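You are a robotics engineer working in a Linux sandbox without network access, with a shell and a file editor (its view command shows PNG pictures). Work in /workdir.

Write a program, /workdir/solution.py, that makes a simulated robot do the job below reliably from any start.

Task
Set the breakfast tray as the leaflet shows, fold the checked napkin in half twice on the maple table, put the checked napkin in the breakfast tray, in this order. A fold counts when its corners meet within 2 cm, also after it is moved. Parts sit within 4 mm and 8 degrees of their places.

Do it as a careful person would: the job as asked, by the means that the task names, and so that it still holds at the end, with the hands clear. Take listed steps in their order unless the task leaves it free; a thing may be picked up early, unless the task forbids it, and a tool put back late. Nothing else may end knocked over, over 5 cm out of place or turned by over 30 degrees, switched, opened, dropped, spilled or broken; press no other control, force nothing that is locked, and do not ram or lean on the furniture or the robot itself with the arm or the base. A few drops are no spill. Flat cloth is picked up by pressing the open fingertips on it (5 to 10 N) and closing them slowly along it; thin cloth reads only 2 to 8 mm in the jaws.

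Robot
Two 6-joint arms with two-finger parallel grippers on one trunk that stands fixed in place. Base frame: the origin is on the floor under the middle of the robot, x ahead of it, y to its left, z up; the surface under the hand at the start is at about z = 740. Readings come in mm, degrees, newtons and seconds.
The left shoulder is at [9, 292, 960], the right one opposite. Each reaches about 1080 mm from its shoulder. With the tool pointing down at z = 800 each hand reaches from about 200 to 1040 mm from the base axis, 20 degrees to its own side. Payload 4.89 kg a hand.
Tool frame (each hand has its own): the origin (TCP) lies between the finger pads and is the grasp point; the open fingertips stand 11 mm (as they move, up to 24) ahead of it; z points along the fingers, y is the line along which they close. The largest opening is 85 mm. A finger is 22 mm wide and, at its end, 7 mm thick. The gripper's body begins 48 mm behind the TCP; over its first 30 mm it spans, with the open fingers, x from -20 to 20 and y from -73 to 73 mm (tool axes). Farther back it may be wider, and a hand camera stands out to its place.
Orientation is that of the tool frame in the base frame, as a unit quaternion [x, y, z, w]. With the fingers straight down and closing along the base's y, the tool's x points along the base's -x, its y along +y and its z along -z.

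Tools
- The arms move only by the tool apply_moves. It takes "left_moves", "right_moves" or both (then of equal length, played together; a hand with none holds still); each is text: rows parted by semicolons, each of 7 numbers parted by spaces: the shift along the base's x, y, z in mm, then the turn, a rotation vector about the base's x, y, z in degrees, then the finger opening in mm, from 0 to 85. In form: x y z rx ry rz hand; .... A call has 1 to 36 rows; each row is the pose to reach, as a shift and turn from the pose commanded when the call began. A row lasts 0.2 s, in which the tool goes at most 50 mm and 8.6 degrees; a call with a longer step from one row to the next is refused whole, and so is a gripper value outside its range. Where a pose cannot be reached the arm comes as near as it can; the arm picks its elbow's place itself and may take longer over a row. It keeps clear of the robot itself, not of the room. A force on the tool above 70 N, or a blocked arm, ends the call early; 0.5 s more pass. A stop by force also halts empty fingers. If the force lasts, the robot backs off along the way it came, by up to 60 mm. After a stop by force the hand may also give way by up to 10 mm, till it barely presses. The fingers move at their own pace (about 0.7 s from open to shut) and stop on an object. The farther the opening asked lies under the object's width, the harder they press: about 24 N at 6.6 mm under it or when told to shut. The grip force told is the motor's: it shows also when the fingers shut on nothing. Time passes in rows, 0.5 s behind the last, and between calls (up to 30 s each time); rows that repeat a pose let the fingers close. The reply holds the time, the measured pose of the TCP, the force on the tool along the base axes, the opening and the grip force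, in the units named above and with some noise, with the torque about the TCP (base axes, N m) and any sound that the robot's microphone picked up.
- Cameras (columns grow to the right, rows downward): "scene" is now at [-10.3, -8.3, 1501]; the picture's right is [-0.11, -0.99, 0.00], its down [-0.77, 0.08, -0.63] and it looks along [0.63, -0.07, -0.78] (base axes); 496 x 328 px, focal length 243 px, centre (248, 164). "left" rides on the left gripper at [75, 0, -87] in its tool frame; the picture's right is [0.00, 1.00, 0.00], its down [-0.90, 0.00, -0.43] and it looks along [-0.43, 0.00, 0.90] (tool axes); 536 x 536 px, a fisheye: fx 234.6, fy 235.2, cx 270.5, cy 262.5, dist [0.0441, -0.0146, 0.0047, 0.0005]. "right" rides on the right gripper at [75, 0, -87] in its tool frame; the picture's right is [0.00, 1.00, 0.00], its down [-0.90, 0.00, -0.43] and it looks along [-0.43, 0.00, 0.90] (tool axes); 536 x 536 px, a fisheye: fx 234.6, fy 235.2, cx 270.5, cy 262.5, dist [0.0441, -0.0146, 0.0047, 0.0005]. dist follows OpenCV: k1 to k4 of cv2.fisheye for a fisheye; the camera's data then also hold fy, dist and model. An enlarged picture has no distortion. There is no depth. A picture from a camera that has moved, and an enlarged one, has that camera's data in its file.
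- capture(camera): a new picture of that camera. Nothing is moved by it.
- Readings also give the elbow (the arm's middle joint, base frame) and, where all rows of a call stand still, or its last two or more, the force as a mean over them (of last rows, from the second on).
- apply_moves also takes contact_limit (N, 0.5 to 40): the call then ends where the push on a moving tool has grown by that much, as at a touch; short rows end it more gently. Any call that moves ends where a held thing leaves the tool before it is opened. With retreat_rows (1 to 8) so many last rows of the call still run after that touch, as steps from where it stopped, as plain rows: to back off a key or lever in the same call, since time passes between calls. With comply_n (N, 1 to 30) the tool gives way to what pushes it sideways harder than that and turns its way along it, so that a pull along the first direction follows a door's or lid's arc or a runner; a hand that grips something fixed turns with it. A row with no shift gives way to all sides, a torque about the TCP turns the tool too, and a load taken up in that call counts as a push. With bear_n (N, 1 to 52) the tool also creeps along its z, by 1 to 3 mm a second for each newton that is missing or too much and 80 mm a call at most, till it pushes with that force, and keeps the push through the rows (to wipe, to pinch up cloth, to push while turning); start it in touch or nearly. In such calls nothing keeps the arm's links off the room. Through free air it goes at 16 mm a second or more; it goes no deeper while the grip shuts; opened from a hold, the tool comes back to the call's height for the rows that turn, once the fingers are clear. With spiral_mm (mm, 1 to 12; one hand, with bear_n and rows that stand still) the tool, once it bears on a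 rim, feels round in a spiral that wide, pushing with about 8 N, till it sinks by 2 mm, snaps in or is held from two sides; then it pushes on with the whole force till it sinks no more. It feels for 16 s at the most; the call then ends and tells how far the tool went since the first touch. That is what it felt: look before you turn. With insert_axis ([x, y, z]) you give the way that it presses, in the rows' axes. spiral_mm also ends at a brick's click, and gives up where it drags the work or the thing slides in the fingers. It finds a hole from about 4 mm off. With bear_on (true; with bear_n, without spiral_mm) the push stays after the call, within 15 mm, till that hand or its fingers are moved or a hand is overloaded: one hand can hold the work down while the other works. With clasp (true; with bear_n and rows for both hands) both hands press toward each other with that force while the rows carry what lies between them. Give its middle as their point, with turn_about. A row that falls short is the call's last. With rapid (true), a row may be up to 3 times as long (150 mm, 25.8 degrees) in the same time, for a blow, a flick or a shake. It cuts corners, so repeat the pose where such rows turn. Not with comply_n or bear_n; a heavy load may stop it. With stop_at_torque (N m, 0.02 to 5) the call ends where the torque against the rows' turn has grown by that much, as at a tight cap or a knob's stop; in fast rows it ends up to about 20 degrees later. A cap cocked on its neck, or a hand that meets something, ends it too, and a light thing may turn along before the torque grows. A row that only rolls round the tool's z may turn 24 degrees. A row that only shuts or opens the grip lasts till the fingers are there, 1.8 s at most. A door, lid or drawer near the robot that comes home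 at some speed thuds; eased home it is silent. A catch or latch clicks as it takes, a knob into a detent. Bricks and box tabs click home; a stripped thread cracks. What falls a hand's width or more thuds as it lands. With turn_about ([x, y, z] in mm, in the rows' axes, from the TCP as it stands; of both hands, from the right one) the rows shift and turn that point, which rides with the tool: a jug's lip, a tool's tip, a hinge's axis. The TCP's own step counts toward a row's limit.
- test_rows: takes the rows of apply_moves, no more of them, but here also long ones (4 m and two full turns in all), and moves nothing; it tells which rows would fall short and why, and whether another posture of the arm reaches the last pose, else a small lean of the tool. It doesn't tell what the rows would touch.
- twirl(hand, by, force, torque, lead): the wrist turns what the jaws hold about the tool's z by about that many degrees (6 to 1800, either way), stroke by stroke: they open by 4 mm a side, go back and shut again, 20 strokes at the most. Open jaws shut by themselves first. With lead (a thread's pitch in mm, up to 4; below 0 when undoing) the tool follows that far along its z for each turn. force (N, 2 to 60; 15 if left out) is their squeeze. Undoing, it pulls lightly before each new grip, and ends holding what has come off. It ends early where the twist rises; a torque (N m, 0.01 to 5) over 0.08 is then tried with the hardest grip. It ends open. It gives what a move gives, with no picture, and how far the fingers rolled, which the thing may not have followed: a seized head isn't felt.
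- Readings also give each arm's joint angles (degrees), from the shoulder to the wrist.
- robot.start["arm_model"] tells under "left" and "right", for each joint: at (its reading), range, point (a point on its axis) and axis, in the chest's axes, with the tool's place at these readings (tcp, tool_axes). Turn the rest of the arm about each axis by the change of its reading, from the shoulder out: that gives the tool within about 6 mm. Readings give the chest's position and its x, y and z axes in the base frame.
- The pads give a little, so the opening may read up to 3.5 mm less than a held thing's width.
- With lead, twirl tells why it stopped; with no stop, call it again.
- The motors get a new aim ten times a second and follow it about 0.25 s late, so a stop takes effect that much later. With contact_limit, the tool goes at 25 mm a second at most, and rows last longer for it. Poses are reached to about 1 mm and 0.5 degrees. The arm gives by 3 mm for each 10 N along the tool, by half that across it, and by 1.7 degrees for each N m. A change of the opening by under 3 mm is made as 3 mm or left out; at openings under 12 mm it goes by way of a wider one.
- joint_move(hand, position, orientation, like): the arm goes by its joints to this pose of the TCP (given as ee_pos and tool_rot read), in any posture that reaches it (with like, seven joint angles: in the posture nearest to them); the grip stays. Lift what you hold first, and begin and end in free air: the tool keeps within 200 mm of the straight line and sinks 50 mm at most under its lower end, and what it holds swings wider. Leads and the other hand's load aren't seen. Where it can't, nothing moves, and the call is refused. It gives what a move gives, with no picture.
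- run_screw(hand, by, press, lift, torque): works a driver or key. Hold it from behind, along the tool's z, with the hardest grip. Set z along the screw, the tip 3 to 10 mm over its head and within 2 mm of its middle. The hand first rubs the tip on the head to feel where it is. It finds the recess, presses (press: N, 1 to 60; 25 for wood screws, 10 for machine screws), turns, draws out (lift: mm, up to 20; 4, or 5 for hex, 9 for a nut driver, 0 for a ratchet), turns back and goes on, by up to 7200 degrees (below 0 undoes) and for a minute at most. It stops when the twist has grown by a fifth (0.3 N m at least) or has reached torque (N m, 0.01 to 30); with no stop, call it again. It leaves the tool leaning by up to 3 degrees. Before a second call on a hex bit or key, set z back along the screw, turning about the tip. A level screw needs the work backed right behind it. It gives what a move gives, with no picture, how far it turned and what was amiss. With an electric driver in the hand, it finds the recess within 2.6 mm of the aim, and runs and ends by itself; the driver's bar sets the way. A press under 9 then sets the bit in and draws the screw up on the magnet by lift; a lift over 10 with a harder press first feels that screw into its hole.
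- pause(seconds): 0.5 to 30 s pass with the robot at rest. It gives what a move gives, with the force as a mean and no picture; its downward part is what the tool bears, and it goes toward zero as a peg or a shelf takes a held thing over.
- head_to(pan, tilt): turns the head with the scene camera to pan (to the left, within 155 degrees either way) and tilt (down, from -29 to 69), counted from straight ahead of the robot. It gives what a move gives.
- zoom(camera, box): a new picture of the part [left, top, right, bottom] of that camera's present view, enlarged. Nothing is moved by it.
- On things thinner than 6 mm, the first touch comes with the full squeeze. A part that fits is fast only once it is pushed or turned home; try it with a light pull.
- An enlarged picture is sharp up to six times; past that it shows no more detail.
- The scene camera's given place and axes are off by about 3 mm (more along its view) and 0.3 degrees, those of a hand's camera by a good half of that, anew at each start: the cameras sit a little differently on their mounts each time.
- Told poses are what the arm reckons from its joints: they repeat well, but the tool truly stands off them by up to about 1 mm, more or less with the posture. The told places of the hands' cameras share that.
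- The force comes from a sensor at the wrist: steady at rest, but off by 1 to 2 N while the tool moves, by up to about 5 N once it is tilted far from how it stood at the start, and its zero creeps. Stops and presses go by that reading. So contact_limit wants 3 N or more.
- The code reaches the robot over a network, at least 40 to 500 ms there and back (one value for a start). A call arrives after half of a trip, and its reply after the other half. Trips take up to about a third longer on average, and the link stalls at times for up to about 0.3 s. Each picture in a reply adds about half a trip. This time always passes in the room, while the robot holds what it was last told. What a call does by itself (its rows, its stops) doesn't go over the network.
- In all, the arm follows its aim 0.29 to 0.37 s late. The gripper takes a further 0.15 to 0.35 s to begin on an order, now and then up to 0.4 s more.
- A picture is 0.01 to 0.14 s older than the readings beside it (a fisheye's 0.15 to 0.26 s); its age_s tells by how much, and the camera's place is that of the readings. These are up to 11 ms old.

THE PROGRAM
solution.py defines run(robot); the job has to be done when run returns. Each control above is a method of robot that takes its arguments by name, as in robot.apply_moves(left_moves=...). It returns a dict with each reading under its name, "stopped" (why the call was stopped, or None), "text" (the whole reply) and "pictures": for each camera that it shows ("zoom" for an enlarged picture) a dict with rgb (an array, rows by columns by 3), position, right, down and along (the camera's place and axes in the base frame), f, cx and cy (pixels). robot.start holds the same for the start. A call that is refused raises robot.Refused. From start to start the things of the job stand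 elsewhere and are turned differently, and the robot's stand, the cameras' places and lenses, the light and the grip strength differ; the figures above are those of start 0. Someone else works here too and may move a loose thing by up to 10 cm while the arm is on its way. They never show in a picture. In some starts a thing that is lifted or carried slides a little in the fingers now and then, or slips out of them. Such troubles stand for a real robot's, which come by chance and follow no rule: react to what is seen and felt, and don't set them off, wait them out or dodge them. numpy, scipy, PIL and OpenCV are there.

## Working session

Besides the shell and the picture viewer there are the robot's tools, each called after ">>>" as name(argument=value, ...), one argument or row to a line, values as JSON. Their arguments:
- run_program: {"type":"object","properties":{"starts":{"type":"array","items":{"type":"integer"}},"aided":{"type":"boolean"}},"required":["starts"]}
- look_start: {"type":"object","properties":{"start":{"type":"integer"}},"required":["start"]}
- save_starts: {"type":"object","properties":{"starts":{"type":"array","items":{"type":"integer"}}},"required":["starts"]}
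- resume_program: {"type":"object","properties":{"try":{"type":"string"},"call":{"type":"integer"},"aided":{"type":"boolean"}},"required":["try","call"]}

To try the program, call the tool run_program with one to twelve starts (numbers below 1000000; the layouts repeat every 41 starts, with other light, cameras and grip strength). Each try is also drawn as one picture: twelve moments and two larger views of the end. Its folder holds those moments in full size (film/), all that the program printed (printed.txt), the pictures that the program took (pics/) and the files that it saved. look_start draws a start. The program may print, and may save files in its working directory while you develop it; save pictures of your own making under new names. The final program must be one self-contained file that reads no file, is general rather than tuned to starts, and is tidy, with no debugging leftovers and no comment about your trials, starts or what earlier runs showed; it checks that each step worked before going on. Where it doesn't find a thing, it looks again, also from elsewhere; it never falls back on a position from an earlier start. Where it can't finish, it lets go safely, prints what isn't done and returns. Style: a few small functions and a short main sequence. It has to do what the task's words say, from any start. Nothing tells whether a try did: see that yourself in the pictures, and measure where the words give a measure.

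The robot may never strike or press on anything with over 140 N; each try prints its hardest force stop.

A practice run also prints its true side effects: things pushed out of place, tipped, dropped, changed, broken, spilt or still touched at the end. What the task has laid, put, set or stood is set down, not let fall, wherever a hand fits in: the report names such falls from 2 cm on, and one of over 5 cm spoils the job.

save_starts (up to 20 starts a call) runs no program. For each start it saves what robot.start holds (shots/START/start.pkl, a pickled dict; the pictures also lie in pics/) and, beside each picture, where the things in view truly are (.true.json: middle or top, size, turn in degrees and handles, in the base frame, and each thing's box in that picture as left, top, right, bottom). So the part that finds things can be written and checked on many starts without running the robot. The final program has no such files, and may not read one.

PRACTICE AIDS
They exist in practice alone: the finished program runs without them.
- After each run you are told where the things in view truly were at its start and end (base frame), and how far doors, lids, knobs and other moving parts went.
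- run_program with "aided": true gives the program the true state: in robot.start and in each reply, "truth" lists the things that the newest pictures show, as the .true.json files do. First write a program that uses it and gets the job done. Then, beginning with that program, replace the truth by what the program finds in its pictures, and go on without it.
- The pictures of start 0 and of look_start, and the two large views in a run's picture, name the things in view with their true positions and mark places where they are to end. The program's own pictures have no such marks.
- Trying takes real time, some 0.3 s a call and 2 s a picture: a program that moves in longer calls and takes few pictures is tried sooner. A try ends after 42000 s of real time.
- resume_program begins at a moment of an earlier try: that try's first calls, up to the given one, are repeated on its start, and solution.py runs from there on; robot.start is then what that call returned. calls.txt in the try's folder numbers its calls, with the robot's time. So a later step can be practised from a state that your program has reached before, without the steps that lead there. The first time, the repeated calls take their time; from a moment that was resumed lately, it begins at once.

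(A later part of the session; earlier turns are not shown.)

```bash
cd /workdir; ls runs/009_start17; for s in 17 1 3 6 7 12 19 23 25 28 30 38; do echo "== $s"; cat runs/009_start$s/printed.txt | grep -E "^(egg|salt|pepp|   MOVED)" | sed -e 's/np.float64//g; s/  */ /g; s/ see \[[^]]*\] [0-9.]*//; s/| hole \[[^]]*\] [0-9.]*//; s/True \[[^]]*\]//' | cut -c1-330; done | cut -c1-300
```

```text
calls.txt
film
film.png
log.pkl
pics
printed.txt
solution.py
== 17
egg ahead 17 offset hole [-1.1 -1.2] offset salt [-0.7 -1.2]
egg cu t=25 tilt 0 w 48.4 26.4 held [-0. -0. 0.] 1 48.4  high 1.9  seated 767.0 0 | result [ 3.00e-01 -4.00e-01 7.67e+02] 0
egg cu t=52 tilt 0 w 48.0 26.3 CARRY stopped in row 7 (right hand): the held thing left the tool; the commanded pose is now the measured one held [ 50. 91. -121.] 0 42.0 LOST[('egg cup', [727.0, 136.0, 766.0], 0), ('egg cup', [647.0, -343.0, 767.0], 0)]
egg t=67 tilt 9 w 41.2 43.6 held [ 1. -0. -1.] 3 41.2  high 5.4  seated 799.0 3 | result [ -0. 2.2 797. ] 7
egg t=93 tilt 18 w 41.5 43.5 held [ 0. -0. -0.] 4 41.2  high 40.4 
 MOVED ('egg cup', 1) [647.0, -343.0, 767.0] -> [649.0, -340.0, 772.0] tilt 19 at seated t=111.1 seated 846.0 21
 MOVED ('egg cup', 1) [649.0, -340.0, 772.0] -> [646.0, -343.0, 767.0] tilt 0 at result t=114.9 | result [ 1. 2. 795.] 31
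 MOVED ('boiled egg', 1) [648.0, -341.0, 795.0] -> [391.0, -512.0, 760.0] tilt 100 at stock t=117.8
 MOVED ('boiled egg', 1) [391.0, -512.0, 760.0] -> [648.0, -341.0, 795.0] tilt 31 at stock t=117.8
 MOVED ('boiled egg', 1) [648.0, -341.0, 795.0] -> [391.0, -512.0, 760.0] tilt 100 at part t=120.3
 MOVED ('boiled egg', 1) [391.0, -512.0, 760.0] -> [648.0, -341.0, 795.0] tilt 31 at part t=120.3
salt s t=120 tilt 0 w 29.5 26.3
 MOVED ('boiled egg', 1) [648.0, -341.0, 795.0] -> [391.0, -512.0, 760.0] tilt 100 at gripped t=127.9
 MOVED ('boiled egg', 1) [391.0, -512.0, 760.0] -> [648.0, -341.0, 795.0] tilt 31 at gripped t=127.9 CARRY stopped in row 5 (right hand): the held thing left the tool; the commanded pose is now the measured one
 MOVED ('boiled egg', 1) [648.0, -341.0, 795.0] -> [391.0, -512.0, 760.0] tilt 100 at hole t=129.9
 MOVED ('boiled egg', 1) [391.0, -512.0, 760.0] -> [648.0, -341.0, 795.0] tilt 31 at hole t=129.9
 MOVED ('boiled egg', 1) [648.0, -341.0, 795.0] -> [391.0, -512.0, 760.0] tilt 100 at held t=129.9
 MOVED ('boiled egg', 1) [391.0, -512.0, 760.0] -> [648.0, -341.0, 795.0] tilt 31 at held t=129.9 held [ -4. 31. -121.] 0 22.3 LOST[('small salt shaker', [635.0, 62.0, 772.0], 0)]
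 MOVED ('boiled egg', 1) [648.0, -341.0, 795.0] -> [391.0, -512.0, 760.0] tilt 100 at stock t=129.9
 MOVED ('boiled egg', 1) [391.0, -512.0, 760.0] -> [648.0, -341.0, 795.0] tilt 31 at stock t=129.9
 MOVED ('boiled egg', 1) [648.0, -341.0, 795.0] -> [391.0, -512.0, 760.0] tilt 100 at part t=134.5
 MOVED ('boiled egg', 1) [391.0, -512.0, 760.0] -> [648.0, -341.0, 795.0] tilt 31 at part t=134.5
pepper t=134 tilt 0 w 29.5 26.6
 MOVED ('boiled egg', 1) [648.0, -341.0, 795.0] -> [391.0, -512.0, 760.0] tilt 100 at gripped t=143.0
 MOVED ('boiled egg', 1) [391.0, -512.0, 760.0] -> [648.0, -341.0, 795.0] tilt 31 at gripped t=143.0
 MOVED ('boiled egg', 1) [648.0, -341.0, 795.0] -> [391.0, -512.0, 760.0] tilt 100 at hole t=147.5
 MOVED ('boiled egg', 1) [391.0, -512.0, 760.0] -> [648.0, -341.0, 795.0] tilt 31 at hole t=147.5
 MOVED ('boiled egg', 1) [648.0, -341.0, 795.0] -> [391.0, -512.0, 760.0] tilt 100 at held t=147.5
 MOVED ('boiled egg', 1) [391.0, -512.0, 760.0] -> [648.0, -341.0, 795.0] tilt 31 at held t=147.5 held [-1. -1. -0.] 0 29.5  high 1.2 
 MOVED ('boiled egg', 1) [648.0, -341.0, 795.0] -> [391.0, -512.0, 760.0] tilt 100 at seated t=152.8
 MOVED ('boiled egg', 1) [391.0, -512.0, 760.0] -> [648.0, -341.0, 795.0] tilt 31 at seated t=152.8 seated 774.0 0
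 MOVED ('boiled egg', 1) [648.0, -341.0, 795.0] -> [391.0, -512.0, 760.0] tilt 100 at result t=156.0
 MOVED ('boiled egg', 1) [391.0, -512.0, 760.0] -> [648.0, -341.0, 795.0] tilt 31 at result t=156.0 | result [-2.00e-01 -5.00e-01 7.73e+02] 0
 MOVED ('boiled egg', 1) [648.0, -341.0, 795.0] -> [391.0, -512.0, 760.0] tilt 100 at done t=161.0
 MOVED ('boiled egg', 1) [391.0, -512.0, 760.0] -> [648.0, -341.0, 795.0] tilt 31 at done t=161.0
 MOVED ('boiled egg', 1) [648.0, -341.0, 795.0] -> [391.0, -512.0, 760.0] tilt 100 at done_scene t=164.4
 MOVED ('boiled egg', 1) [391.0, -512.0, 760.0] -> [648.0, -341.0, 795.0] tilt 31 at done_scene t=164.4
== 1
egg ahead 19 offset hole [-0.6 -1.5] offset salt [ 0.1 -1.5]
egg cu t=25 tilt 0 w 48.1 22.8 held [0. 0. 0.] 0 47.1  high 0.2  seated 767.0 0 | result [ 3.00e-01 -3.00e-01 7.67e+02] 0
egg cu t=52 tilt 11 w 47.1 18.9 held [-2. 0. 6.] 3 46.7  high -5.2  seated 768.0 1 | result [-1.10e+00 7.00e-01 7.67e+02] 0
 MOVED ('egg cup', 1) [771.0, -212.0, 767.0] -> [734.0, -157.0, 767.0] tilt 0 at stock t=76.5
 MOVED ('egg cup', 1) [734.0, -157.0, 767.0] -> [771.0, -212.0, 767.0] tilt 0 at stock t=76.5
 MOVED ('egg cup', 1) [771.0, -212.0, 767.0] -> [734.0, -157.0, 767.0] tilt 0 at part t=78.5
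 MOVED ('egg cup', 1) [734.0, -157.0, 767.0] -> [771.0, -212.0, 767.0] tilt 0 at part t=78.5
egg t=78 tilt 19 w 41.6 37.3
 MOVED ('egg cup', 1) [771.0, -212.0, 767.0] -> [734.0, -157.0, 767.0] tilt 0 at gripped t=86.0
 MOVED ('egg cup', 1) [734.0, -157.0, 767.0] -> [771.0, -212.0, 767.0] tilt 0 at gripped t=86.0
 MOVED ('egg cup', 1) [771.0, -212.0, 767.0] -> [734.0, -157.0, 767.0] tilt 0 at hole t=90.2
 MOVED ('egg cup', 1) [734.0, -157.0, 767.0] -> [771.0, -212.0, 767.0] tilt 0 at hole t=90.2
 MOVED ('egg cup', 1) [771.0, -212.0, 767.0] -> [734.0, -157.0, 767.0] tilt 0 at held t=90.2
 MOVED ('egg cup', 1) [734.0, -157.0, 767.0] -> [771.0, -212.0, 767.0] tilt 0 at held t=90.2 held [ 2. -1. -1.] 3 41.6  high 5.7 
 MOVED ('egg cup', 1) [771.0, -212.0, 767.0] -> [734.0, -157.0, 767.0] tilt 0 at seated t=95.3
 MOVED ('egg cup', 1) [734.0, -157.0, 767.0] -> [771.0, -213.0, 767.0] tilt 0 at seated t=95.3 seated 800.0 3
 MOVED ('egg cup', 1) [771.0, -213.0, 767.0] -> [734.0, -157.0, 767.0] tilt 0 at result t=98.5
 MOVED ('egg cup', 1) [734.0, -157.0, 767.0] -> [771.0, -213.0, 767.0] tilt 0 at result t=98.5 | result [ -2.5 1.8 797. ] 11
 MOVED ('egg cup', 1) [771.0, -213.0, 767.0] -> [734.0, -157.0, 767.0] tilt 0 at stock t=101.3
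 MOVED ('egg cup', 1) [734.0, -157.0, 767.0] -> [771.0, -213.0, 767.0] tilt 0 at stock t=101.3
 MOVED ('egg cup', 1) [771.0, -213.0, 767.0] -> [734.0, -157.0, 767.0] tilt 0 at part t=103.5
 MOVED ('egg cup', 1) [734.0, -157.0, 767.0] -> [771.0, -213.0, 767.0] tilt 0 at part t=103.5
egg t=104 tilt 29 w 41.6 36.9
 MOVED ('egg cup', 1) [771.0, -213.0, 767.0] -> [734.0, -157.0, 767.0] tilt 0 at gripped t=110.9
 MOVED ('egg cup', 1) [734.0, -157.0, 767.0] -> [771.0, -213.0, 767.0] tilt 0 at gripped t=110.9
 MOVED ('egg cup', 1) [771.0, -213.0, 767.0] -> [734.0, -157.0, 767.0] tilt 0 at hole t=115.3
 MOVED ('egg cup', 1) [734.0, -157.0, 767.0] -> [771.0, -213.0, 767.0] tilt 0 at hole t=115.3
 MOVED ('egg cup', 1) [771.0, -213.0, 767.0] -> [734.0, -157.0, 767.0] tilt 0 at held t=115.3
 MOVED ('egg cup', 1) [734.0, -157.0, 767.0] -> [771.0, -213.0, 767.0] tilt 0 at held t=115.3 held [ 0. 0. -1.] 4 41.6  high 7.2 
 MOVED ('egg cup', 1) [771.0, -213.0, 767.0] -> [734.0, -157.0, 767.0] tilt 0 at seated t=121.2
 MOVED ('egg cup', 1) [734.0, -157.0, 767.0] -> [771.0, -213.0, 767.0] tilt 0 at seated t=121.2 seated 801.0 4
 MOVED ('egg cup', 1) [771.0, -213.0, 767.0] -> [734.0, -157.0, 767.0] tilt 0 at result t=125.3
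 MOVED ('egg cup', 1) [734.0, -157.0, 767.0] -> [771.0, -213.0, 767.0] tilt 0 at result t=125.3 | result [6.00e-01 2.70e+00 7.97e+02] 11
 MOVED ('egg cup', 1) [771.0, -213.0, 767.0] -> [734.0, -157.0, 767.0] tilt 0 at stock t=128.1
 MOVED ('boiled egg', 1) [770.0, -211.0, 797.0] -> [736.0, -155.0, 797.0] tilt 11 at stock t=128.1
 MOVED ('egg cup', 1) [734.0, -157.0, 767.0] -> [771.0, -213.0, 767.0] tilt 0 at stock t=128.1
 MOVED ('boiled egg', 1) [736.0, -155.0, 797.0] -> [770.0, -211.0, 797.0] tilt 11 at stock t=128.1
 MOVED ('egg cup', 1) [771.0, -213.0, 767.0] -> [734.0, -157.0, 767.0] tilt 0 at part t=131.2
 MOVED ('boiled egg', 1) [770.0, -211.0, 797.0] -> [736.0, -155.0, 797.0] tilt 11 at part t=131.2
 MOVED ('egg cup', 1) [734.0, -157.0, 767.0] -> [771.0, -213.0, 767.0] tilt 0 at part t=131.2
 MOVED ('boiled egg', 1) [736.0, -155.0, 797.0] -> [770.0, -211.0, 797.0] tilt 11 at part t=131.2
salt s t=131 tilt 0 w 29.9 22.8
 MOVED ('egg cup', 1) [771.0, -213.0, 767.0] -> [734.0, -157.0, 767.0] tilt 0 at gripped t=138.7
 MOVED ('boiled egg', 1) [770.0, -211.0, 797.0] -> [736.0, -155.0, 797.0] tilt 11 at gripped t=138.7
 MOVED ('egg cup', 1) [734.0, -157.0, 767.0] -> [771.0, -213.0, 767.0] tilt 0 at gripped t=138.7
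 MOVED ('boiled egg', 1) [736.0, -155.0, 797.0] -> [770.0, -211.0, 797.0] tilt 11 at gripped t=138.7
 MOVED ('egg cup', 1) [771.0, -213.0, 767.0] -> [734.0, -157.0, 767.0] tilt 0 at hole t=143.2
 MOVED ('boiled egg', 1) [770.0, -211.0, 797.0] -> [736.0, -155.0, 797.0] tilt 11 at hole t=143.2
 MOVED ('egg cup', 1) [734.0, -157.0, 767.0] -> [771.0, -213.0, 767.0] tilt 0 at hole t=143.2
 MOVED ('boiled egg', 1) [736.0, -155.0, 797.0] -> [770.0, -211.0, 797.0] tilt 11 at hole t=143.2
 MOVED ('egg cup', 1) [771.0, -213.0, 767.0] -> [734.0, -157.0, 767.0] tilt 0 at held t=143.2
 MOVED ('boiled egg', 1) [770.0, -211.0, 797.0] -> [736.0, -155.0, 797.0] tilt 11 at held t=143.2
 MOVED ('egg cup', 1) [734.0, -157.0, 767.0] -> [771.0, -213.0, 767.0] tilt 0 at held t=143.2
 MOVED ('boiled egg', 1) [736.0, -155.0, 797.0] -> [770.0, -211.0, 797.0] tilt 11 at held t=143.2 held [ 1. -0. -0.] 1 29.9  high 1.1 
 MOVED ('egg cup', 1) [771.0, -213.0, 767.0] -> [734.0, -157.0, 767.0] tilt 0 at seated t=148.4
 MOVED ('boiled egg', 1) [770.0, -211.0, 797.0] -> [736.0, -155.0, 797.0] tilt 11 at seated t=148.4
 MOVED ('egg cup', 1) [734.0, -157.0, 767.0] -> [771.0, -213.0, 767.0] tilt 0 at seated t=148.4
 MOVED ('boiled egg', 1) [736.0, -155.0, 797.0] -> [770.0, -211.0, 797.0] tilt 11 at seated t=148.4 seated 774.0 0
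 MOVED ('egg cup', 1) [771.0, -213.0, 767.0] -> [734.0, -157.0, 767.0] tilt 0 at result t=151.6
 MOVED ('boiled egg', 1) [770.0, -211.0, 797.0] -> [736.0, -155.0, 797.0] tilt 11 at result t=151.6
 MOVED ('egg cup', 1) [734.0, -157.0, 767.0] -> [771.0, -213.0, 767.0] tilt 0 at result t=151.6
 MOVED ('boiled egg', 1) [736.0, -155.0, 797.0] -> [770.0, -211.0, 797.0] tilt 11 at result t=151.6 | result [ 3.00e-01 -0.00e+00 7.73e+02] 0
 MOVED ('egg cup', 1) [771.0, -213.0, 767.0] -> [734.0, -157.0, 767.0] tilt 0 at stock t=155.3
 MOVED ('boiled egg', 1) [770.0, -211.0, 797.0] -> [736.0, -155.0, 797.0] tilt 11 at stock t=155.3
 MOVED ('egg cup', 1) [734.0, -157.0, 767.0] -> [771.0, -213.0, 767.0] tilt 0 at stock t=155.3
 MOVED ('boiled egg', 1) [736.0, -155.0, 797.0] -> [770.0, -211.0, 797.0] tilt 11 at stock t=155.3
 MOVED ('egg cup', 1) [771.0, -213.0, 767.0] -> [734.0, -157.0, 767.0] tilt 0 at part t=158.5
 MOVED ('boiled egg', 1) [770.0, -211.0, 797.0] -> [736.0, -155.0, 797.0] tilt 11 at part t=158.5
 MOVED ('egg cup', 1) [734.0, -157.0, 767.0] -> [771.0, -213.0, 767.0] tilt 0 at part t=158.5
 MOVED ('boiled egg', 1) [736.0, -155.0, 797.0] -> [770.0, -211.0, 797.0] tilt 11 at part t=158.5
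pepper t=158 tilt 0 w 29.9 22.8
 MOVED ('egg cup', 1) [771.0, -213.0, 767.0] -> [734.0, -157.0, 767.0] tilt 0 at gripped t=166.4
 MOVED ('boiled egg', 1) [770.0, -211.0, 797.0] -> [736.0, -155.0, 797.0] tilt 11 at gripped t=166.4
 MOVED ('egg cup', 1) [734.0, -157.0, 767.0] -> [771.0, -213.0, 767.0] tilt 0 at gripped t=166.4
 MOVED ('boiled egg', 1) [736.0, -155.0, 797.0] -> [770.0, -211.0, 797.0] tilt 11 at gripped t=166.4
 MOVED ('egg cup', 1) [771.0, -213.0, 767.0] -> [734.0, -157.0, 767.0] tilt 0 at hole t=172.3
 MOVED ('boiled egg', 1) [770.0, -211.0, 797.0] -> [736.0, -155.0, 797.0] tilt 11 at hole t=172.3
 MOVED ('egg cup', 1) [734.0, -157.0, 767.0] -> [771.0, -213.0, 767.0] tilt 0 at hole t=172.3
 MOVED ('boiled egg', 1) [736.0, -155.0, 797.0] -> [770.0, -211.0, 797.0] tilt 11 at hole t=172.3
 MOVED ('egg cup', 1) [771.0, -213.0, 767.0] -> [734.0, -157.0, 767.0] tilt 0 at held t=172.3
 MOVED ('boiled egg', 1) [770.0, -211.0, 797.0] -> [736.0, -155.0, 797.0] tilt 11 at held t=172.3
 MOVED ('egg cup', 1) [734.0, -157.0, 767.0] -> [771.0, -213.0, 767.0] tilt 0 at held t=172.3
 MOVED ('boiled egg', 1) [736.0, -155.0, 797.0] -> [770.0, -211.0, 797.0] tilt 11 at held t=172.3 held [-0. 0. 0.] 0 29.9  high 0.9 
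 MOVED ('egg cup', 1) [771.0, -213.0, 767.0] -> [734.0, -157.0, 767.0] tilt 0 at seated t=177.8
 MOVED ('boiled egg', 1) [770.0, -211.0, 797.0] -> [736.0, -155.0, 797.0] tilt 11 at seated t=177.8
 MOVED ('egg cup', 1) [734.0, -157.0, 767.0] -> [771.0, -213.0, 767.0] tilt 0 at seated t=177.8
 MOVED ('boiled egg', 1) [736.0, -155.0, 797.0] -> [770.0, -211.0, 797.0] tilt 11 at seated t=177.8 seated 774.0 0
 MOVED ('egg cup', 1) [771.0, -213.0, 767.0] -> [734.0, -157.0, 767.0] tilt 0 at result t=181.7
 MOVED ('boiled egg', 1) [770.0, -211.0, 797.0] -> [736.0, -155.0, 797.0] tilt 11 at result t=181.7
 MOVED ('egg cup', 1) [734.0, -157.0, 767.0] -> [771.0, -213.0, 767.0] tilt 0 at result t=181.7
 MOVED ('boiled egg', 1) [736.0, -155.0, 797.0] -> [770.0, -211.0, 797.0] tilt 11 at result t=181.7 | result [ 1.00e-01 -3.00e-01 7.73e+02] 0
 MOVED ('egg cup', 1) [771.0, -213.0, 767.0] -> [734.0, -157.0, 767.0] tilt 0 at done t=186.6
 MOVED ('boiled egg', 1) [770.0, -211.0, 797.0] -> [736.0, -155.0, 797.0] tilt 11 at done t=186.6
 MOVED ('egg cup', 1) [734.0, -157.0, 767.0] -> [771.0, -213.0, 767.0] tilt 0 at done t=186.6
 MOVED ('boiled egg', 1) [736.0, -155.0, 797.0] -> [770.0, -211.0, 797.0] tilt 11 at done t=186.6
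 MOVED ('egg cup', 1) [771.0, -213.0, 767.0] -> [734.0, -157.0, 767.0] tilt 0 at done_scene t=190.0
 MOVED ('boiled egg', 1) [770.0, -211.0, 797.0] -> [736.0, -155.0, 797.0] tilt 11 at done_scene t=190.0
 MOVED ('egg cup', 1) [734.0, -157.0, 767.0] -> [771.0, -213.0, 767.0] tilt 0 at done_scene t=190.0
 MOVED ('boiled egg', 1) [736.0, -155.0, 797.0] -> [770.0, -211.0, 797.0] tilt 11 at done_scene t=190.0
== 3
egg ahead 14 offset salt [-0.8 0.6]
egg cu t=25 tilt 12 w 48.1 22.4 held [ 0. -0. 0.] 0 48.1  high 0.7  seated 767.0 0 | result [1.00e-01 0.00e+00 7.67e+02] 0
egg cu t=58 tilt 11 w 47.7 19.1 held [ 0. -1. 0.] 0 47.7  high 0.4  seated 767.0 0 | result [-0.00e+00 2.00e-01 7.67e+02] 0
 MOVED ('egg cup', 1) [979.0, -406.0, 767.0] -> [974.0, -472.0, 767.0] tilt 0 at stock t=88.0
 MOVED ('egg cup', 1) [974.0, -472.0, 767.0] -> [979.0, -406.0, 767.0] tilt 0 at stock t=88.0
 MOVED ('egg cup', 1) [979.0, -406.0, 767.0] -> [974.0, -472.0, 767.0] tilt 0 at part t=91.0
 MOVED ('egg cup', 1) [974.0, -472.0, 767.0] -> [979.0, -406.0, 767.0] tilt 0 at part t=91.0
egg t=91 tilt 16 w 41.4 32.5
 MOVED ('egg cup', 1) [979.0, -406.0, 767.0] -> [974.0, -472.0, 767.0] tilt 0 at gripped t=99.9
 MOVED ('egg cup', 1) [974.0, -472.0, 767.0] -> [979.0, -406.0, 767.0] tilt 0 at gripped t=99.9
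 MOVED ('egg cup', 1) [979.0, -406.0, 767.0] -> [974.0, -472.0, 767.0] tilt 0 at hole t=105.3
 MOVED ('egg cup', 1) [974.0, -472.0, 767.0] -> [979.0, -406.0, 767.0] tilt 0 at hole t=105.3
 MOVED ('egg cup', 1) [979.0, -406.0, 767.0] -> [974.0, -472.0, 767.0] tilt 0 at held t=105.3
 MOVED ('egg cup', 1) [974.0, -472.0, 767.0] -> [979.0, -406.0, 767.0] tilt 0 at held t=105.3 held [ 1. 1. -2.] 3 41.4  high 9.7 
< truncated lines 161-864 >
...4.0, 797.0] tilt 10 at stock t=135.6
 MOVED ('egg cup', 1) [841.0, -556.0, 767.0] -> [774.0, -561.0, 767.0] tilt 0 at part t=138.3
 MOVED ('boiled egg', 1) [839.0, -554.0, 797.0] -> [777.0, -560.0, 797.0] tilt 8 at part t=138.3
 MOVED ('egg cup', 1) [774.0, -561.0, 767.0] -> [841.0, -556.0, 767.0] tilt 0 at part t=138.3
 MOVED ('boiled egg', 1) [777.0, -560.0, 797.0] -> [839.0, -554.0, 797.0] tilt 10 at part t=138.3
salt s t=138 tilt 0 w 29.6 23.0
 MOVED ('egg cup', 1) [841.0, -556.0, 767.0] -> [774.0, -561.0, 767.0] tilt 0 at gripped t=145.8
 MOVED ('boiled egg', 1) [839.0, -554.0, 797.0] -> [777.0, -560.0, 797.0] tilt 8 at gripped t=145.8
 MOVED ('egg cup', 1) [774.0, -561.0, 767.0] -> [841.0, -556.0, 767.0] tilt 0 at gripped t=145.8
 MOVED ('boiled egg', 1) [777.0, -560.0, 797.0] -> [839.0, -554.0, 797.0] tilt 10 at gripped t=145.8
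 MOVED ('egg cup', 1) [841.0, -556.0, 767.0] -> [774.0, -561.0, 767.0] tilt 0 at hole t=151.0
 MOVED ('boiled egg', 1) [839.0, -554.0, 797.0] -> [777.0, -560.0, 797.0] tilt 8 at hole t=151.0
 MOVED ('egg cup', 1) [774.0, -561.0, 767.0] -> [841.0, -556.0, 767.0] tilt 0 at hole t=151.0
 MOVED ('boiled egg', 1) [777.0, -560.0, 797.0] -> [839.0, -554.0, 797.0] tilt 10 at hole t=151.0
 MOVED ('egg cup', 1) [841.0, -556.0, 767.0] -> [774.0, -561.0, 767.0] tilt 0 at held t=151.0
 MOVED ('boiled egg', 1) [839.0, -554.0, 797.0] -> [777.0, -560.0, 797.0] tilt 8 at held t=151.0
 MOVED ('egg cup', 1) [774.0, -561.0, 767.0] -> [841.0, -556.0, 767.0] tilt 0 at held t=151.0
 MOVED ('boiled egg', 1) [777.0, -560.0, 797.0] -> [839.0, -554.0, 797.0] tilt 10 at held t=151.0 held [ 1. -1. -0.] 0 29.6  high 1.0 
 MOVED ('egg cup', 1) [841.0, -556.0, 767.0] -> [774.0, -561.0, 767.0] tilt 0 at seated t=156.2
 MOVED ('boiled egg', 1) [839.0, -554.0, 797.0] -> [777.0, -560.0, 797.0] tilt 8 at seated t=156.2
 MOVED ('egg cup', 1) [774.0, -561.0, 767.0] -> [841.0, -556.0, 767.0] tilt 0 at seated t=156.2
 MOVED ('boiled egg', 1) [777.0, -560.0, 797.0] -> [839.0, -554.0, 797.0] tilt 10 at seated t=156.2 seated 774.0 0
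 MOVED ('egg cup', 1) [841.0, -556.0, 767.0] -> [774.0, -561.0, 767.0] tilt 0 at result t=159.4
 MOVED ('boiled egg', 1) [839.0, -554.0, 797.0] -> [777.0, -560.0, 797.0] tilt 8 at result t=159.4
 MOVED ('egg cup', 1) [774.0, -561.0, 767.0] -> [841.0, -556.0, 767.0] tilt 0 at result t=159.4
 MOVED ('boiled egg', 1) [777.0, -560.0, 797.0] -> [839.0, -554.0, 797.0] tilt 10 at result t=159.4 | result [8.00e-01 2.00e-01 7.73e+02] 0
 MOVED ('egg cup', 1) [841.0, -556.0, 767.0] -> [774.0, -561.0, 767.0] tilt 0 at stock t=162.2
 MOVED ('boiled egg', 1) [839.0, -554.0, 797.0] -> [777.0, -560.0, 797.0] tilt 8 at stock t=162.2
 MOVED ('egg cup', 1) [774.0, -561.0, 767.0] -> [841.0, -556.0, 767.0] tilt 0 at stock t=162.2
 MOVED ('boiled egg', 1) [777.0, -560.0, 797.0] -> [839.0, -554.0, 797.0] tilt 10 at stock t=162.2
 MOVED ('egg cup', 1) [841.0, -556.0, 767.0] -> [774.0, -561.0, 767.0] tilt 0 at part t=164.8
 MOVED ('boiled egg', 1) [839.0, -554.0, 797.0] -> [777.0, -560.0, 797.0] tilt 8 at part t=164.8
 MOVED ('egg cup', 1) [774.0, -561.0, 767.0] -> [841.0, -556.0, 767.0] tilt 0 at part t=164.8
 MOVED ('boiled egg', 1) [777.0, -560.0, 797.0] -> [839.0, -554.0, 797.0] tilt 10 at part t=164.8
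pepper t=165 tilt 0 w 29.6 22.5
 MOVED ('egg cup', 1) [841.0, -556.0, 767.0] -> [774.0, -561.0, 767.0] tilt 0 at gripped t=172.2
 MOVED ('boiled egg', 1) [839.0, -554.0, 797.0] -> [777.0, -560.0, 797.0] tilt 8 at gripped t=172.2
 MOVED ('egg cup', 1) [774.0, -561.0, 767.0] -> [841.0, -556.0, 767.0] tilt 0 at gripped t=172.2
 MOVED ('boiled egg', 1) [777.0, -560.0, 797.0] -> [839.0, -554.0, 797.0] tilt 10 at gripped t=172.2
 MOVED ('egg cup', 1) [841.0, -556.0, 767.0] -> [774.0, -561.0, 767.0] tilt 0 at hole t=178.0
 MOVED ('boiled egg', 1) [839.0, -554.0, 797.0] -> [777.0, -560.0, 797.0] tilt 8 at hole t=178.0
 MOVED ('egg cup', 1) [774.0, -561.0, 767.0] -> [841.0, -556.0, 767.0] tilt 0 at hole t=178.0
 MOVED ('boiled egg', 1) [777.0, -560.0, 797.0] -> [839.0, -554.0, 797.0] tilt 10 at hole t=178.0
 MOVED ('egg cup', 1) [841.0, -556.0, 767.0] -> [774.0, -561.0, 767.0] tilt 0 at held t=178.0
 MOVED ('boiled egg', 1) [839.0, -554.0, 797.0] -> [777.0, -560.0, 797.0] tilt 8 at held t=178.0
 MOVED ('egg cup', 1) [774.0, -561.0, 767.0] -> [841.0, -556.0, 767.0] tilt 0 at held t=178.0
 MOVED ('boiled egg', 1) [777.0, -560.0, 797.0] -> [839.0, -554.0, 797.0] tilt 10 at held t=178.0 held [ 1. -0. -1.] 0 29.6  high 1.2 
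 MOVED ('egg cup', 1) [841.0, -556.0, 767.0] -> [774.0, -561.0, 767.0] tilt 0 at seated t=183.3
 MOVED ('boiled egg', 1) [839.0, -554.0, 797.0] -> [777.0, -560.0, 797.0] tilt 8 at seated t=183.3
 MOVED ('egg cup', 1) [774.0, -561.0, 767.0] -> [841.0, -556.0, 767.0] tilt 0 at seated t=183.3
 MOVED ('boiled egg', 1) [777.0, -560.0, 797.0] -> [839.0, -554.0, 797.0] tilt 10 at seated t=183.3 seated 773.0 0
 MOVED ('egg cup', 1) [841.0, -556.0, 767.0] -> [774.0, -561.0, 767.0] tilt 0 at result t=186.5
 MOVED ('boiled egg', 1) [839.0, -554.0, 797.0] -> [777.0, -560.0, 797.0] tilt 8 at result t=186.5
 MOVED ('egg cup', 1) [774.0, -561.0, 767.0] -> [841.0, -556.0, 767.0] tilt 0 at result t=186.5
 MOVED ('boiled egg', 1) [777.0, -560.0, 797.0] -> [839.0, -554.0, 797.0] tilt 10 at result t=186.5 | result [ 7.00e-01 -2.00e-01 7.73e+02] 0
 MOVED ('egg cup', 1) [841.0, -556.0, 767.0] -> [774.0, -561.0, 767.0] tilt 0 at done t=192.6
 MOVED ('boiled egg', 1) [839.0, -554.0, 797.0] -> [777.0, -560.0, 797.0] tilt 8 at done t=192.6
 MOVED ('egg cup', 1) [774.0, -561.0, 767.0] -> [841.0, -556.0, 767.0] tilt 0 at done t=192.6
 MOVED ('boiled egg', 1) [777.0, -560.0, 797.0] -> [839.0, -554.0, 797.0] tilt 10 at done t=192.6
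 MOVED ('egg cup', 1) [841.0, -556.0, 767.0] -> [774.0, -561.0, 767.0] tilt 0 at done_scene t=195.7
 MOVED ('boiled egg', 1) [839.0, -554.0, 797.0] -> [777.0, -560.0, 797.0] tilt 8 at done_scene t=195.7
 MOVED ('egg cup', 1) [774.0, -561.0, 767.0] -> [841.0, -556.0, 767.0] tilt 0 at done_scene t=195.7
 MOVED ('boiled egg', 1) [777.0, -560.0, 797.0] -> [839.0, -554.0, 797.0] tilt 10 at done_scene t=195.7
== 38
egg ahead 17 offset hole [-0.1 2.3] offset salt [0.4 2.3]
egg cu t=27 tilt 0 w 47.6 17.9 held [-0. 1. -1.] 0 47.6  high 1.0  seated 767.0 0 | result [1.00e-01 1.20e+00 7.67e+02] 0
egg cu t=56 tilt 5 w 46.7 17.9 held [ 0. 1. -1.] 1 46.7  high 1.4  seated 767.0 0 | result [4.00e-01 1.60e+00 7.67e+02] 0
 MOVED ('egg cup', 1) [752.0, -620.0, 767.0] -> [741.0, -554.0, 767.0] tilt 0 at stock t=81.2
 MOVED ('egg cup', 1) [741.0, -554.0, 767.0] -> [752.0, -620.0, 767.0] tilt 0 at stock t=81.2
 MOVED ('egg cup', 1) [752.0, -620.0, 767.0] -> [741.0, -554.0, 767.0] tilt 0 at part t=84.5
 MOVED ('egg cup', 1) [741.0, -554.0, 767.0] -> [752.0, -620.0, 767.0] tilt 0 at part t=84.5
egg t=84 tilt 12 w 41.5 36.0
 MOVED ('egg cup', 1) [752.0, -620.0, 767.0] -> [741.0, -554.0, 767.0] tilt 0 at gripped t=92.6
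 MOVED ('egg cup', 1) [741.0, -554.0, 767.0] -> [752.0, -620.0, 767.0] tilt 0 at gripped t=92.6
 MOVED ('egg cup', 1) [752.0, -620.0, 767.0] -> [741.0, -554.0, 767.0] tilt 0 at hole t=98.1
 MOVED ('egg cup', 1) [741.0, -554.0, 767.0] -> [752.0, -620.0, 767.0] tilt 0 at hole t=98.1
 MOVED ('egg cup', 1) [752.0, -620.0, 767.0] -> [741.0, -554.0, 767.0] tilt 0 at held t=98.1
 MOVED ('egg cup', 1) [741.0, -554.0, 767.0] -> [752.0, -620.0, 767.0] tilt 0 at held t=98.1 held [1. 1. 1.] 3 41.5  high 6.8 
 MOVED ('egg cup', 1) [752.0, -620.0, 767.0] -> [741.0, -554.0, 767.0] tilt 0 at seated t=103.6
 MOVED ('egg cup', 1) [741.0, -554.0, 767.0] -> [752.0, -620.0, 767.0] tilt 0 at seated t=103.6 seated 802.0 3
 MOVED ('egg cup', 1) [752.0, -620.0, 767.0] -> [741.0, -554.0, 767.0] tilt 0 at result t=107.0
 MOVED ('egg cup', 1) [741.0, -554.0, 767.0] -> [752.0, -620.0, 767.0] tilt 0 at result t=107.0 | result [ -2.9 3.3 797. ] 7
 MOVED ('egg cup', 1) [752.0, -620.0, 767.0] -> [741.0, -554.0, 767.0] tilt 0 at stock t=109.9
 MOVED ('egg cup', 1) [741.0, -554.0, 767.0] -> [752.0, -620.0, 767.0] tilt 0 at stock t=109.9
 MOVED ('egg cup', 1) [752.0, -620.0, 767.0] -> [741.0, -554.0, 767.0] tilt 0 at part t=112.9
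 MOVED ('egg cup', 1) [741.0, -554.0, 767.0] -> [752.0, -620.0, 767.0] tilt 0 at part t=112.9
egg t=113 tilt 23 w 41.5 32.5
 MOVED ('egg cup', 1) [752.0, -620.0, 767.0] -> [741.0, -554.0, 767.0] tilt 0 at gripped t=120.7
 MOVED ('egg cup', 1) [741.0, -554.0, 767.0] -> [752.0, -620.0, 767.0] tilt 0 at gripped t=120.7
 MOVED ('egg cup', 1) [752.0, -620.0, 767.0] -> [741.0, -554.0, 767.0] tilt 0 at hole t=126.3
 MOVED ('egg cup', 1) [741.0, -554.0, 767.0] -> [752.0, -620.0, 767.0] tilt 0 at hole t=126.3
 MOVED ('egg cup', 1) [752.0, -620.0, 767.0] -> [741.0, -554.0, 767.0] tilt 0 at held t=126.3
 MOVED ('egg cup', 1) [741.0, -554.0, 767.0] -> [752.0, -620.0, 767.0] tilt 0 at held t=126.3 held [ 0. 1. -1.] 3 41.5  high 8.7 
 MOVED ('egg cup', 1) [752.0, -620.0, 767.0] -> [741.0, -554.0, 767.0] tilt 0 at seated t=131.6
 MOVED ('egg cup', 1) [741.0, -554.0, 767.0] -> [752.0, -620.0, 767.0] tilt 0 at seated t=131.6 seated 803.0 3
 MOVED ('egg cup', 1) [752.0, -620.0, 767.0] -> [741.0, -554.0, 767.0] tilt 0 at result t=135.2
 MOVED ('egg cup', 1) [741.0, -554.0, 767.0] -> [752.0, -620.0, 767.0] tilt 0 at result t=135.2 | result [ 2. 1.4 797. ] 16
 MOVED ('egg cup', 1) [752.0, -620.0, 767.0] -> [741.0, -554.0, 767.0] tilt 0 at stock t=138.1
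 MOVED ('boiled egg', 1) [750.0, -619.0, 797.0] -> [744.0, -555.0, 797.0] tilt 16 at stock t=138.1
 MOVED ('egg cup', 1) [741.0, -554.0, 767.0] -> [752.0, -620.0, 767.0] tilt 0 at stock t=138.1
 MOVED ('boiled egg', 1) [744.0, -555.0, 797.0] -> [750.0, -619.0, 797.0] tilt 7 at stock t=138.1
 MOVED ('egg cup', 1) [752.0, -620.0, 767.0] -> [741.0, -554.0, 767.0] tilt 0 at part t=141.7
 MOVED ('boiled egg', 1) [750.0, -619.0, 797.0] -> [744.0, -555.0, 797.0] tilt 16 at part t=141.7
 MOVED ('egg cup', 1) [741.0, -554.0, 767.0] -> [752.0, -620.0, 767.0] tilt 0 at part t=141.7
 MOVED ('boiled egg', 1) [744.0, -555.0, 797.0] -> [750.0, -619.0, 797.0] tilt 7 at part t=141.7
salt s t=142 tilt 0 w 23.2 0.1
 MOVED ('egg cup', 1) [752.0, -620.0, 767.0] -> [741.0, -554.0, 767.0] tilt 0 at gripped t=148.8
 MOVED ('boiled egg', 1) [750.0, -619.0, 797.0] -> [744.0, -555.0, 797.0] tilt 16 at gripped t=148.8
 MOVED ('egg cup', 1) [741.0, -554.0, 767.0] -> [752.0, -620.0, 767.0] tilt 0 at gripped t=148.8
 MOVED ('boiled egg', 1) [744.0, -555.0, 797.0] -> [750.0, -619.0, 797.0] tilt 7 at gripped t=148.8
 MOVED ('egg cup', 1) [752.0, -620.0, 767.0] -> [741.0, -554.0, 767.0] tilt 0 at hole t=154.3
 MOVED ('boiled egg', 1) [750.0, -619.0, 797.0] -> [744.0, -555.0, 797.0] tilt 16 at hole t=154.3
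 MOVED ('egg cup', 1) [741.0, -554.0, 767.0] -> [752.0, -620.0, 767.0] tilt 0 at hole t=154.3
 MOVED ('boiled egg', 1) [744.0, -555.0, 797.0] -> [750.0, -619.0, 797.0] tilt 7 at hole t=154.3
 MOVED ('egg cup', 1) [752.0, -620.0, 767.0] -> [741.0, -554.0, 767.0] tilt 0 at held t=154.3
 MOVED ('boiled egg', 1) [750.0, -619.0, 797.0] -> [744.0, -555.0, 797.0] tilt 16 at held t=154.3
 MOVED ('egg cup', 1) [741.0, -554.0, 767.0] -> [752.0, -620.0, 767.0] tilt 0 at held t=154.3
 MOVED ('boiled egg', 1) [744.0, -555.0, 797.0] -> [750.0, -619.0, 797.0] tilt 7 at held t=154.3 held [ -30. 602. -119.] 0 23.2 LOST[('small salt shaker', [699.0, 109.0, 772.0], 0)]
 MOVED ('egg cup', 1) [752.0, -620.0, 767.0] -> [741.0, -554.0, 767.0] tilt 0 at stock t=154.3
 MOVED ('boiled egg', 1) [750.0, -619.0, 797.0] -> [744.0, -555.0, 797.0] tilt 16 at stock t=154.3
 MOVED ('egg cup', 1) [741.0, -554.0, 767.0] -> [752.0, -620.0, 767.0] tilt 0 at stock t=154.3
 MOVED ('boiled egg', 1) [744.0, -555.0, 797.0] -> [750.0, -619.0, 797.0] tilt 7 at stock t=154.3
 MOVED ('egg cup', 1) [752.0, -620.0, 767.0] -> [741.0, -554.0, 767.0] tilt 0 at part t=159.2
 MOVED ('boiled egg', 1) [750.0, -619.0, 797.0] -> [744.0, -555.0, 797.0] tilt 16 at part t=159.2
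 MOVED ('egg cup', 1) [741.0, -554.0, 767.0] -> [752.0, -620.0, 767.0] tilt 0 at part t=159.2
 MOVED ('boiled egg', 1) [744.0, -555.0, 797.0] -> [750.0, -619.0, 797.0] tilt 7 at part t=159.2
pepper t=159 tilt 0 w 29.9 22.0
 MOVED ('egg cup', 1) [752.0, -620.0, 767.0] -> [741.0, -554.0, 767.0] tilt 0 at gripped t=168.0
 MOVED ('boiled egg', 1) [750.0, -619.0, 797.0] -> [744.0, -555.0, 797.0] tilt 16 at gripped t=168.0
 MOVED ('egg cup', 1) [741.0, -554.0, 767.0] -> [752.0, -620.0, 767.0] tilt 0 at gripped t=168.0
 MOVED ('boiled egg', 1) [744.0, -555.0, 797.0] -> [750.0, -619.0, 797.0] tilt 7 at gripped t=168.0
 MOVED ('egg cup', 1) [752.0, -620.0, 767.0] -> [741.0, -554.0, 767.0] tilt 0 at hole t=173.4
 MOVED ('boiled egg', 1) [750.0, -619.0, 797.0] -> [744.0, -555.0, 797.0] tilt 16 at hole t=173.4
 MOVED ('egg cup', 1) [741.0, -554.0, 767.0] -> [752.0, -620.0, 767.0] tilt 0 at hole t=173.4
 MOVED ('boiled egg', 1) [744.0, -555.0, 797.0] -> [750.0, -619.0, 797.0] tilt 7 at hole t=173.4
 MOVED ('egg cup', 1) [752.0, -620.0, 767.0] -> [741.0, -554.0, 767.0] tilt 0 at held t=173.4
 MOVED ('boiled egg', 1) [750.0, -619.0, 797.0] -> [744.0, -555.0, 797.0] tilt 16 at held t=173.4
 MOVED ('egg cup', 1) [741.0, -554.0, 767.0] -> [752.0, -620.0, 767.0] tilt 0 at held t=173.4
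 MOVED ('boiled egg', 1) [744.0, -555.0, 797.0] -> [750.0, -619.0, 797.0] tilt 7 at held t=173.4 held [-0. 1. -0.] 0 29.9  high 0.8 
 MOVED ('egg cup', 1) [752.0, -620.0, 767.0] -> [741.0, -554.0, 767.0] tilt 0 at seated t=178.9
 MOVED ('boiled egg', 1) [750.0, -619.0, 797.0] -> [744.0, -555.0, 797.0] tilt 16 at seated t=178.9
 MOVED ('egg cup', 1) [741.0, -554.0, 767.0] -> [752.0, -620.0, 767.0] tilt 0 at seated t=178.9
 MOVED ('boiled egg', 1) [744.0, -555.0, 797.0] -> [750.0, -619.0, 797.0] tilt 7 at seated t=178.9 seated 773.0 0
 MOVED ('egg cup', 1) [752.0, -620.0, 767.0] -> [741.0, -554.0, 767.0] tilt 0 at result t=182.4
 MOVED ('boiled egg', 1) [750.0, -619.0, 797.0] -> [744.0, -555.0, 797.0] tilt 16 at result t=182.4
 MOVED ('egg cup', 1) [741.0, -554.0, 767.0] -> [752.0, -620.0, 767.0] tilt 0 at result t=182.4
 MOVED ('boiled egg', 1) [744.0, -555.0, 797.0] -> [750.0, -619.0, 797.0] tilt 7 at result t=182.4 | result [-4.00e-01 1.40e+00 7.73e+02] 0
 MOVED ('egg cup', 1) [752.0, -620.0, 767.0] -> [741.0, -554.0, 767.0] tilt 0 at done t=187.0
 MOVED ('boiled egg', 1) [750.0, -619.0, 797.0] -> [744.0, -555.0, 797.0] tilt 16 at done t=187.0
 MOVED ('egg cup', 1) [741.0, -554.0, 767.0] -> [752.0, -620.0, 767.0] tilt 0 at done t=187.0
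 MOVED ('boiled egg', 1) [744.0, -555.0, 797.0] -> [750.0, -619.0, 797.0] tilt 7 at done t=187.0
 MOVED ('egg cup', 1) [752.0, -620.0, 767.0] -> [741.0, -554.0, 767.0] tilt 0 at done_scene t=190.4
 MOVED ('boiled egg', 1) [750.0, -619.0, 797.0] -> [744.0, -555.0, 797.0] tilt 16 at done_scene t=190.4
 MOVED ('egg cup', 1) [741.0, -554.0, 767.0] -> [752.0, -620.0, 767.0] tilt 0 at done_scene t=190.4
 MOVED ('boiled egg', 1) [744.0, -555.0, 797.0] -> [750.0, -619.0, 797.0] tilt 7 at done_scene t=190.4
```

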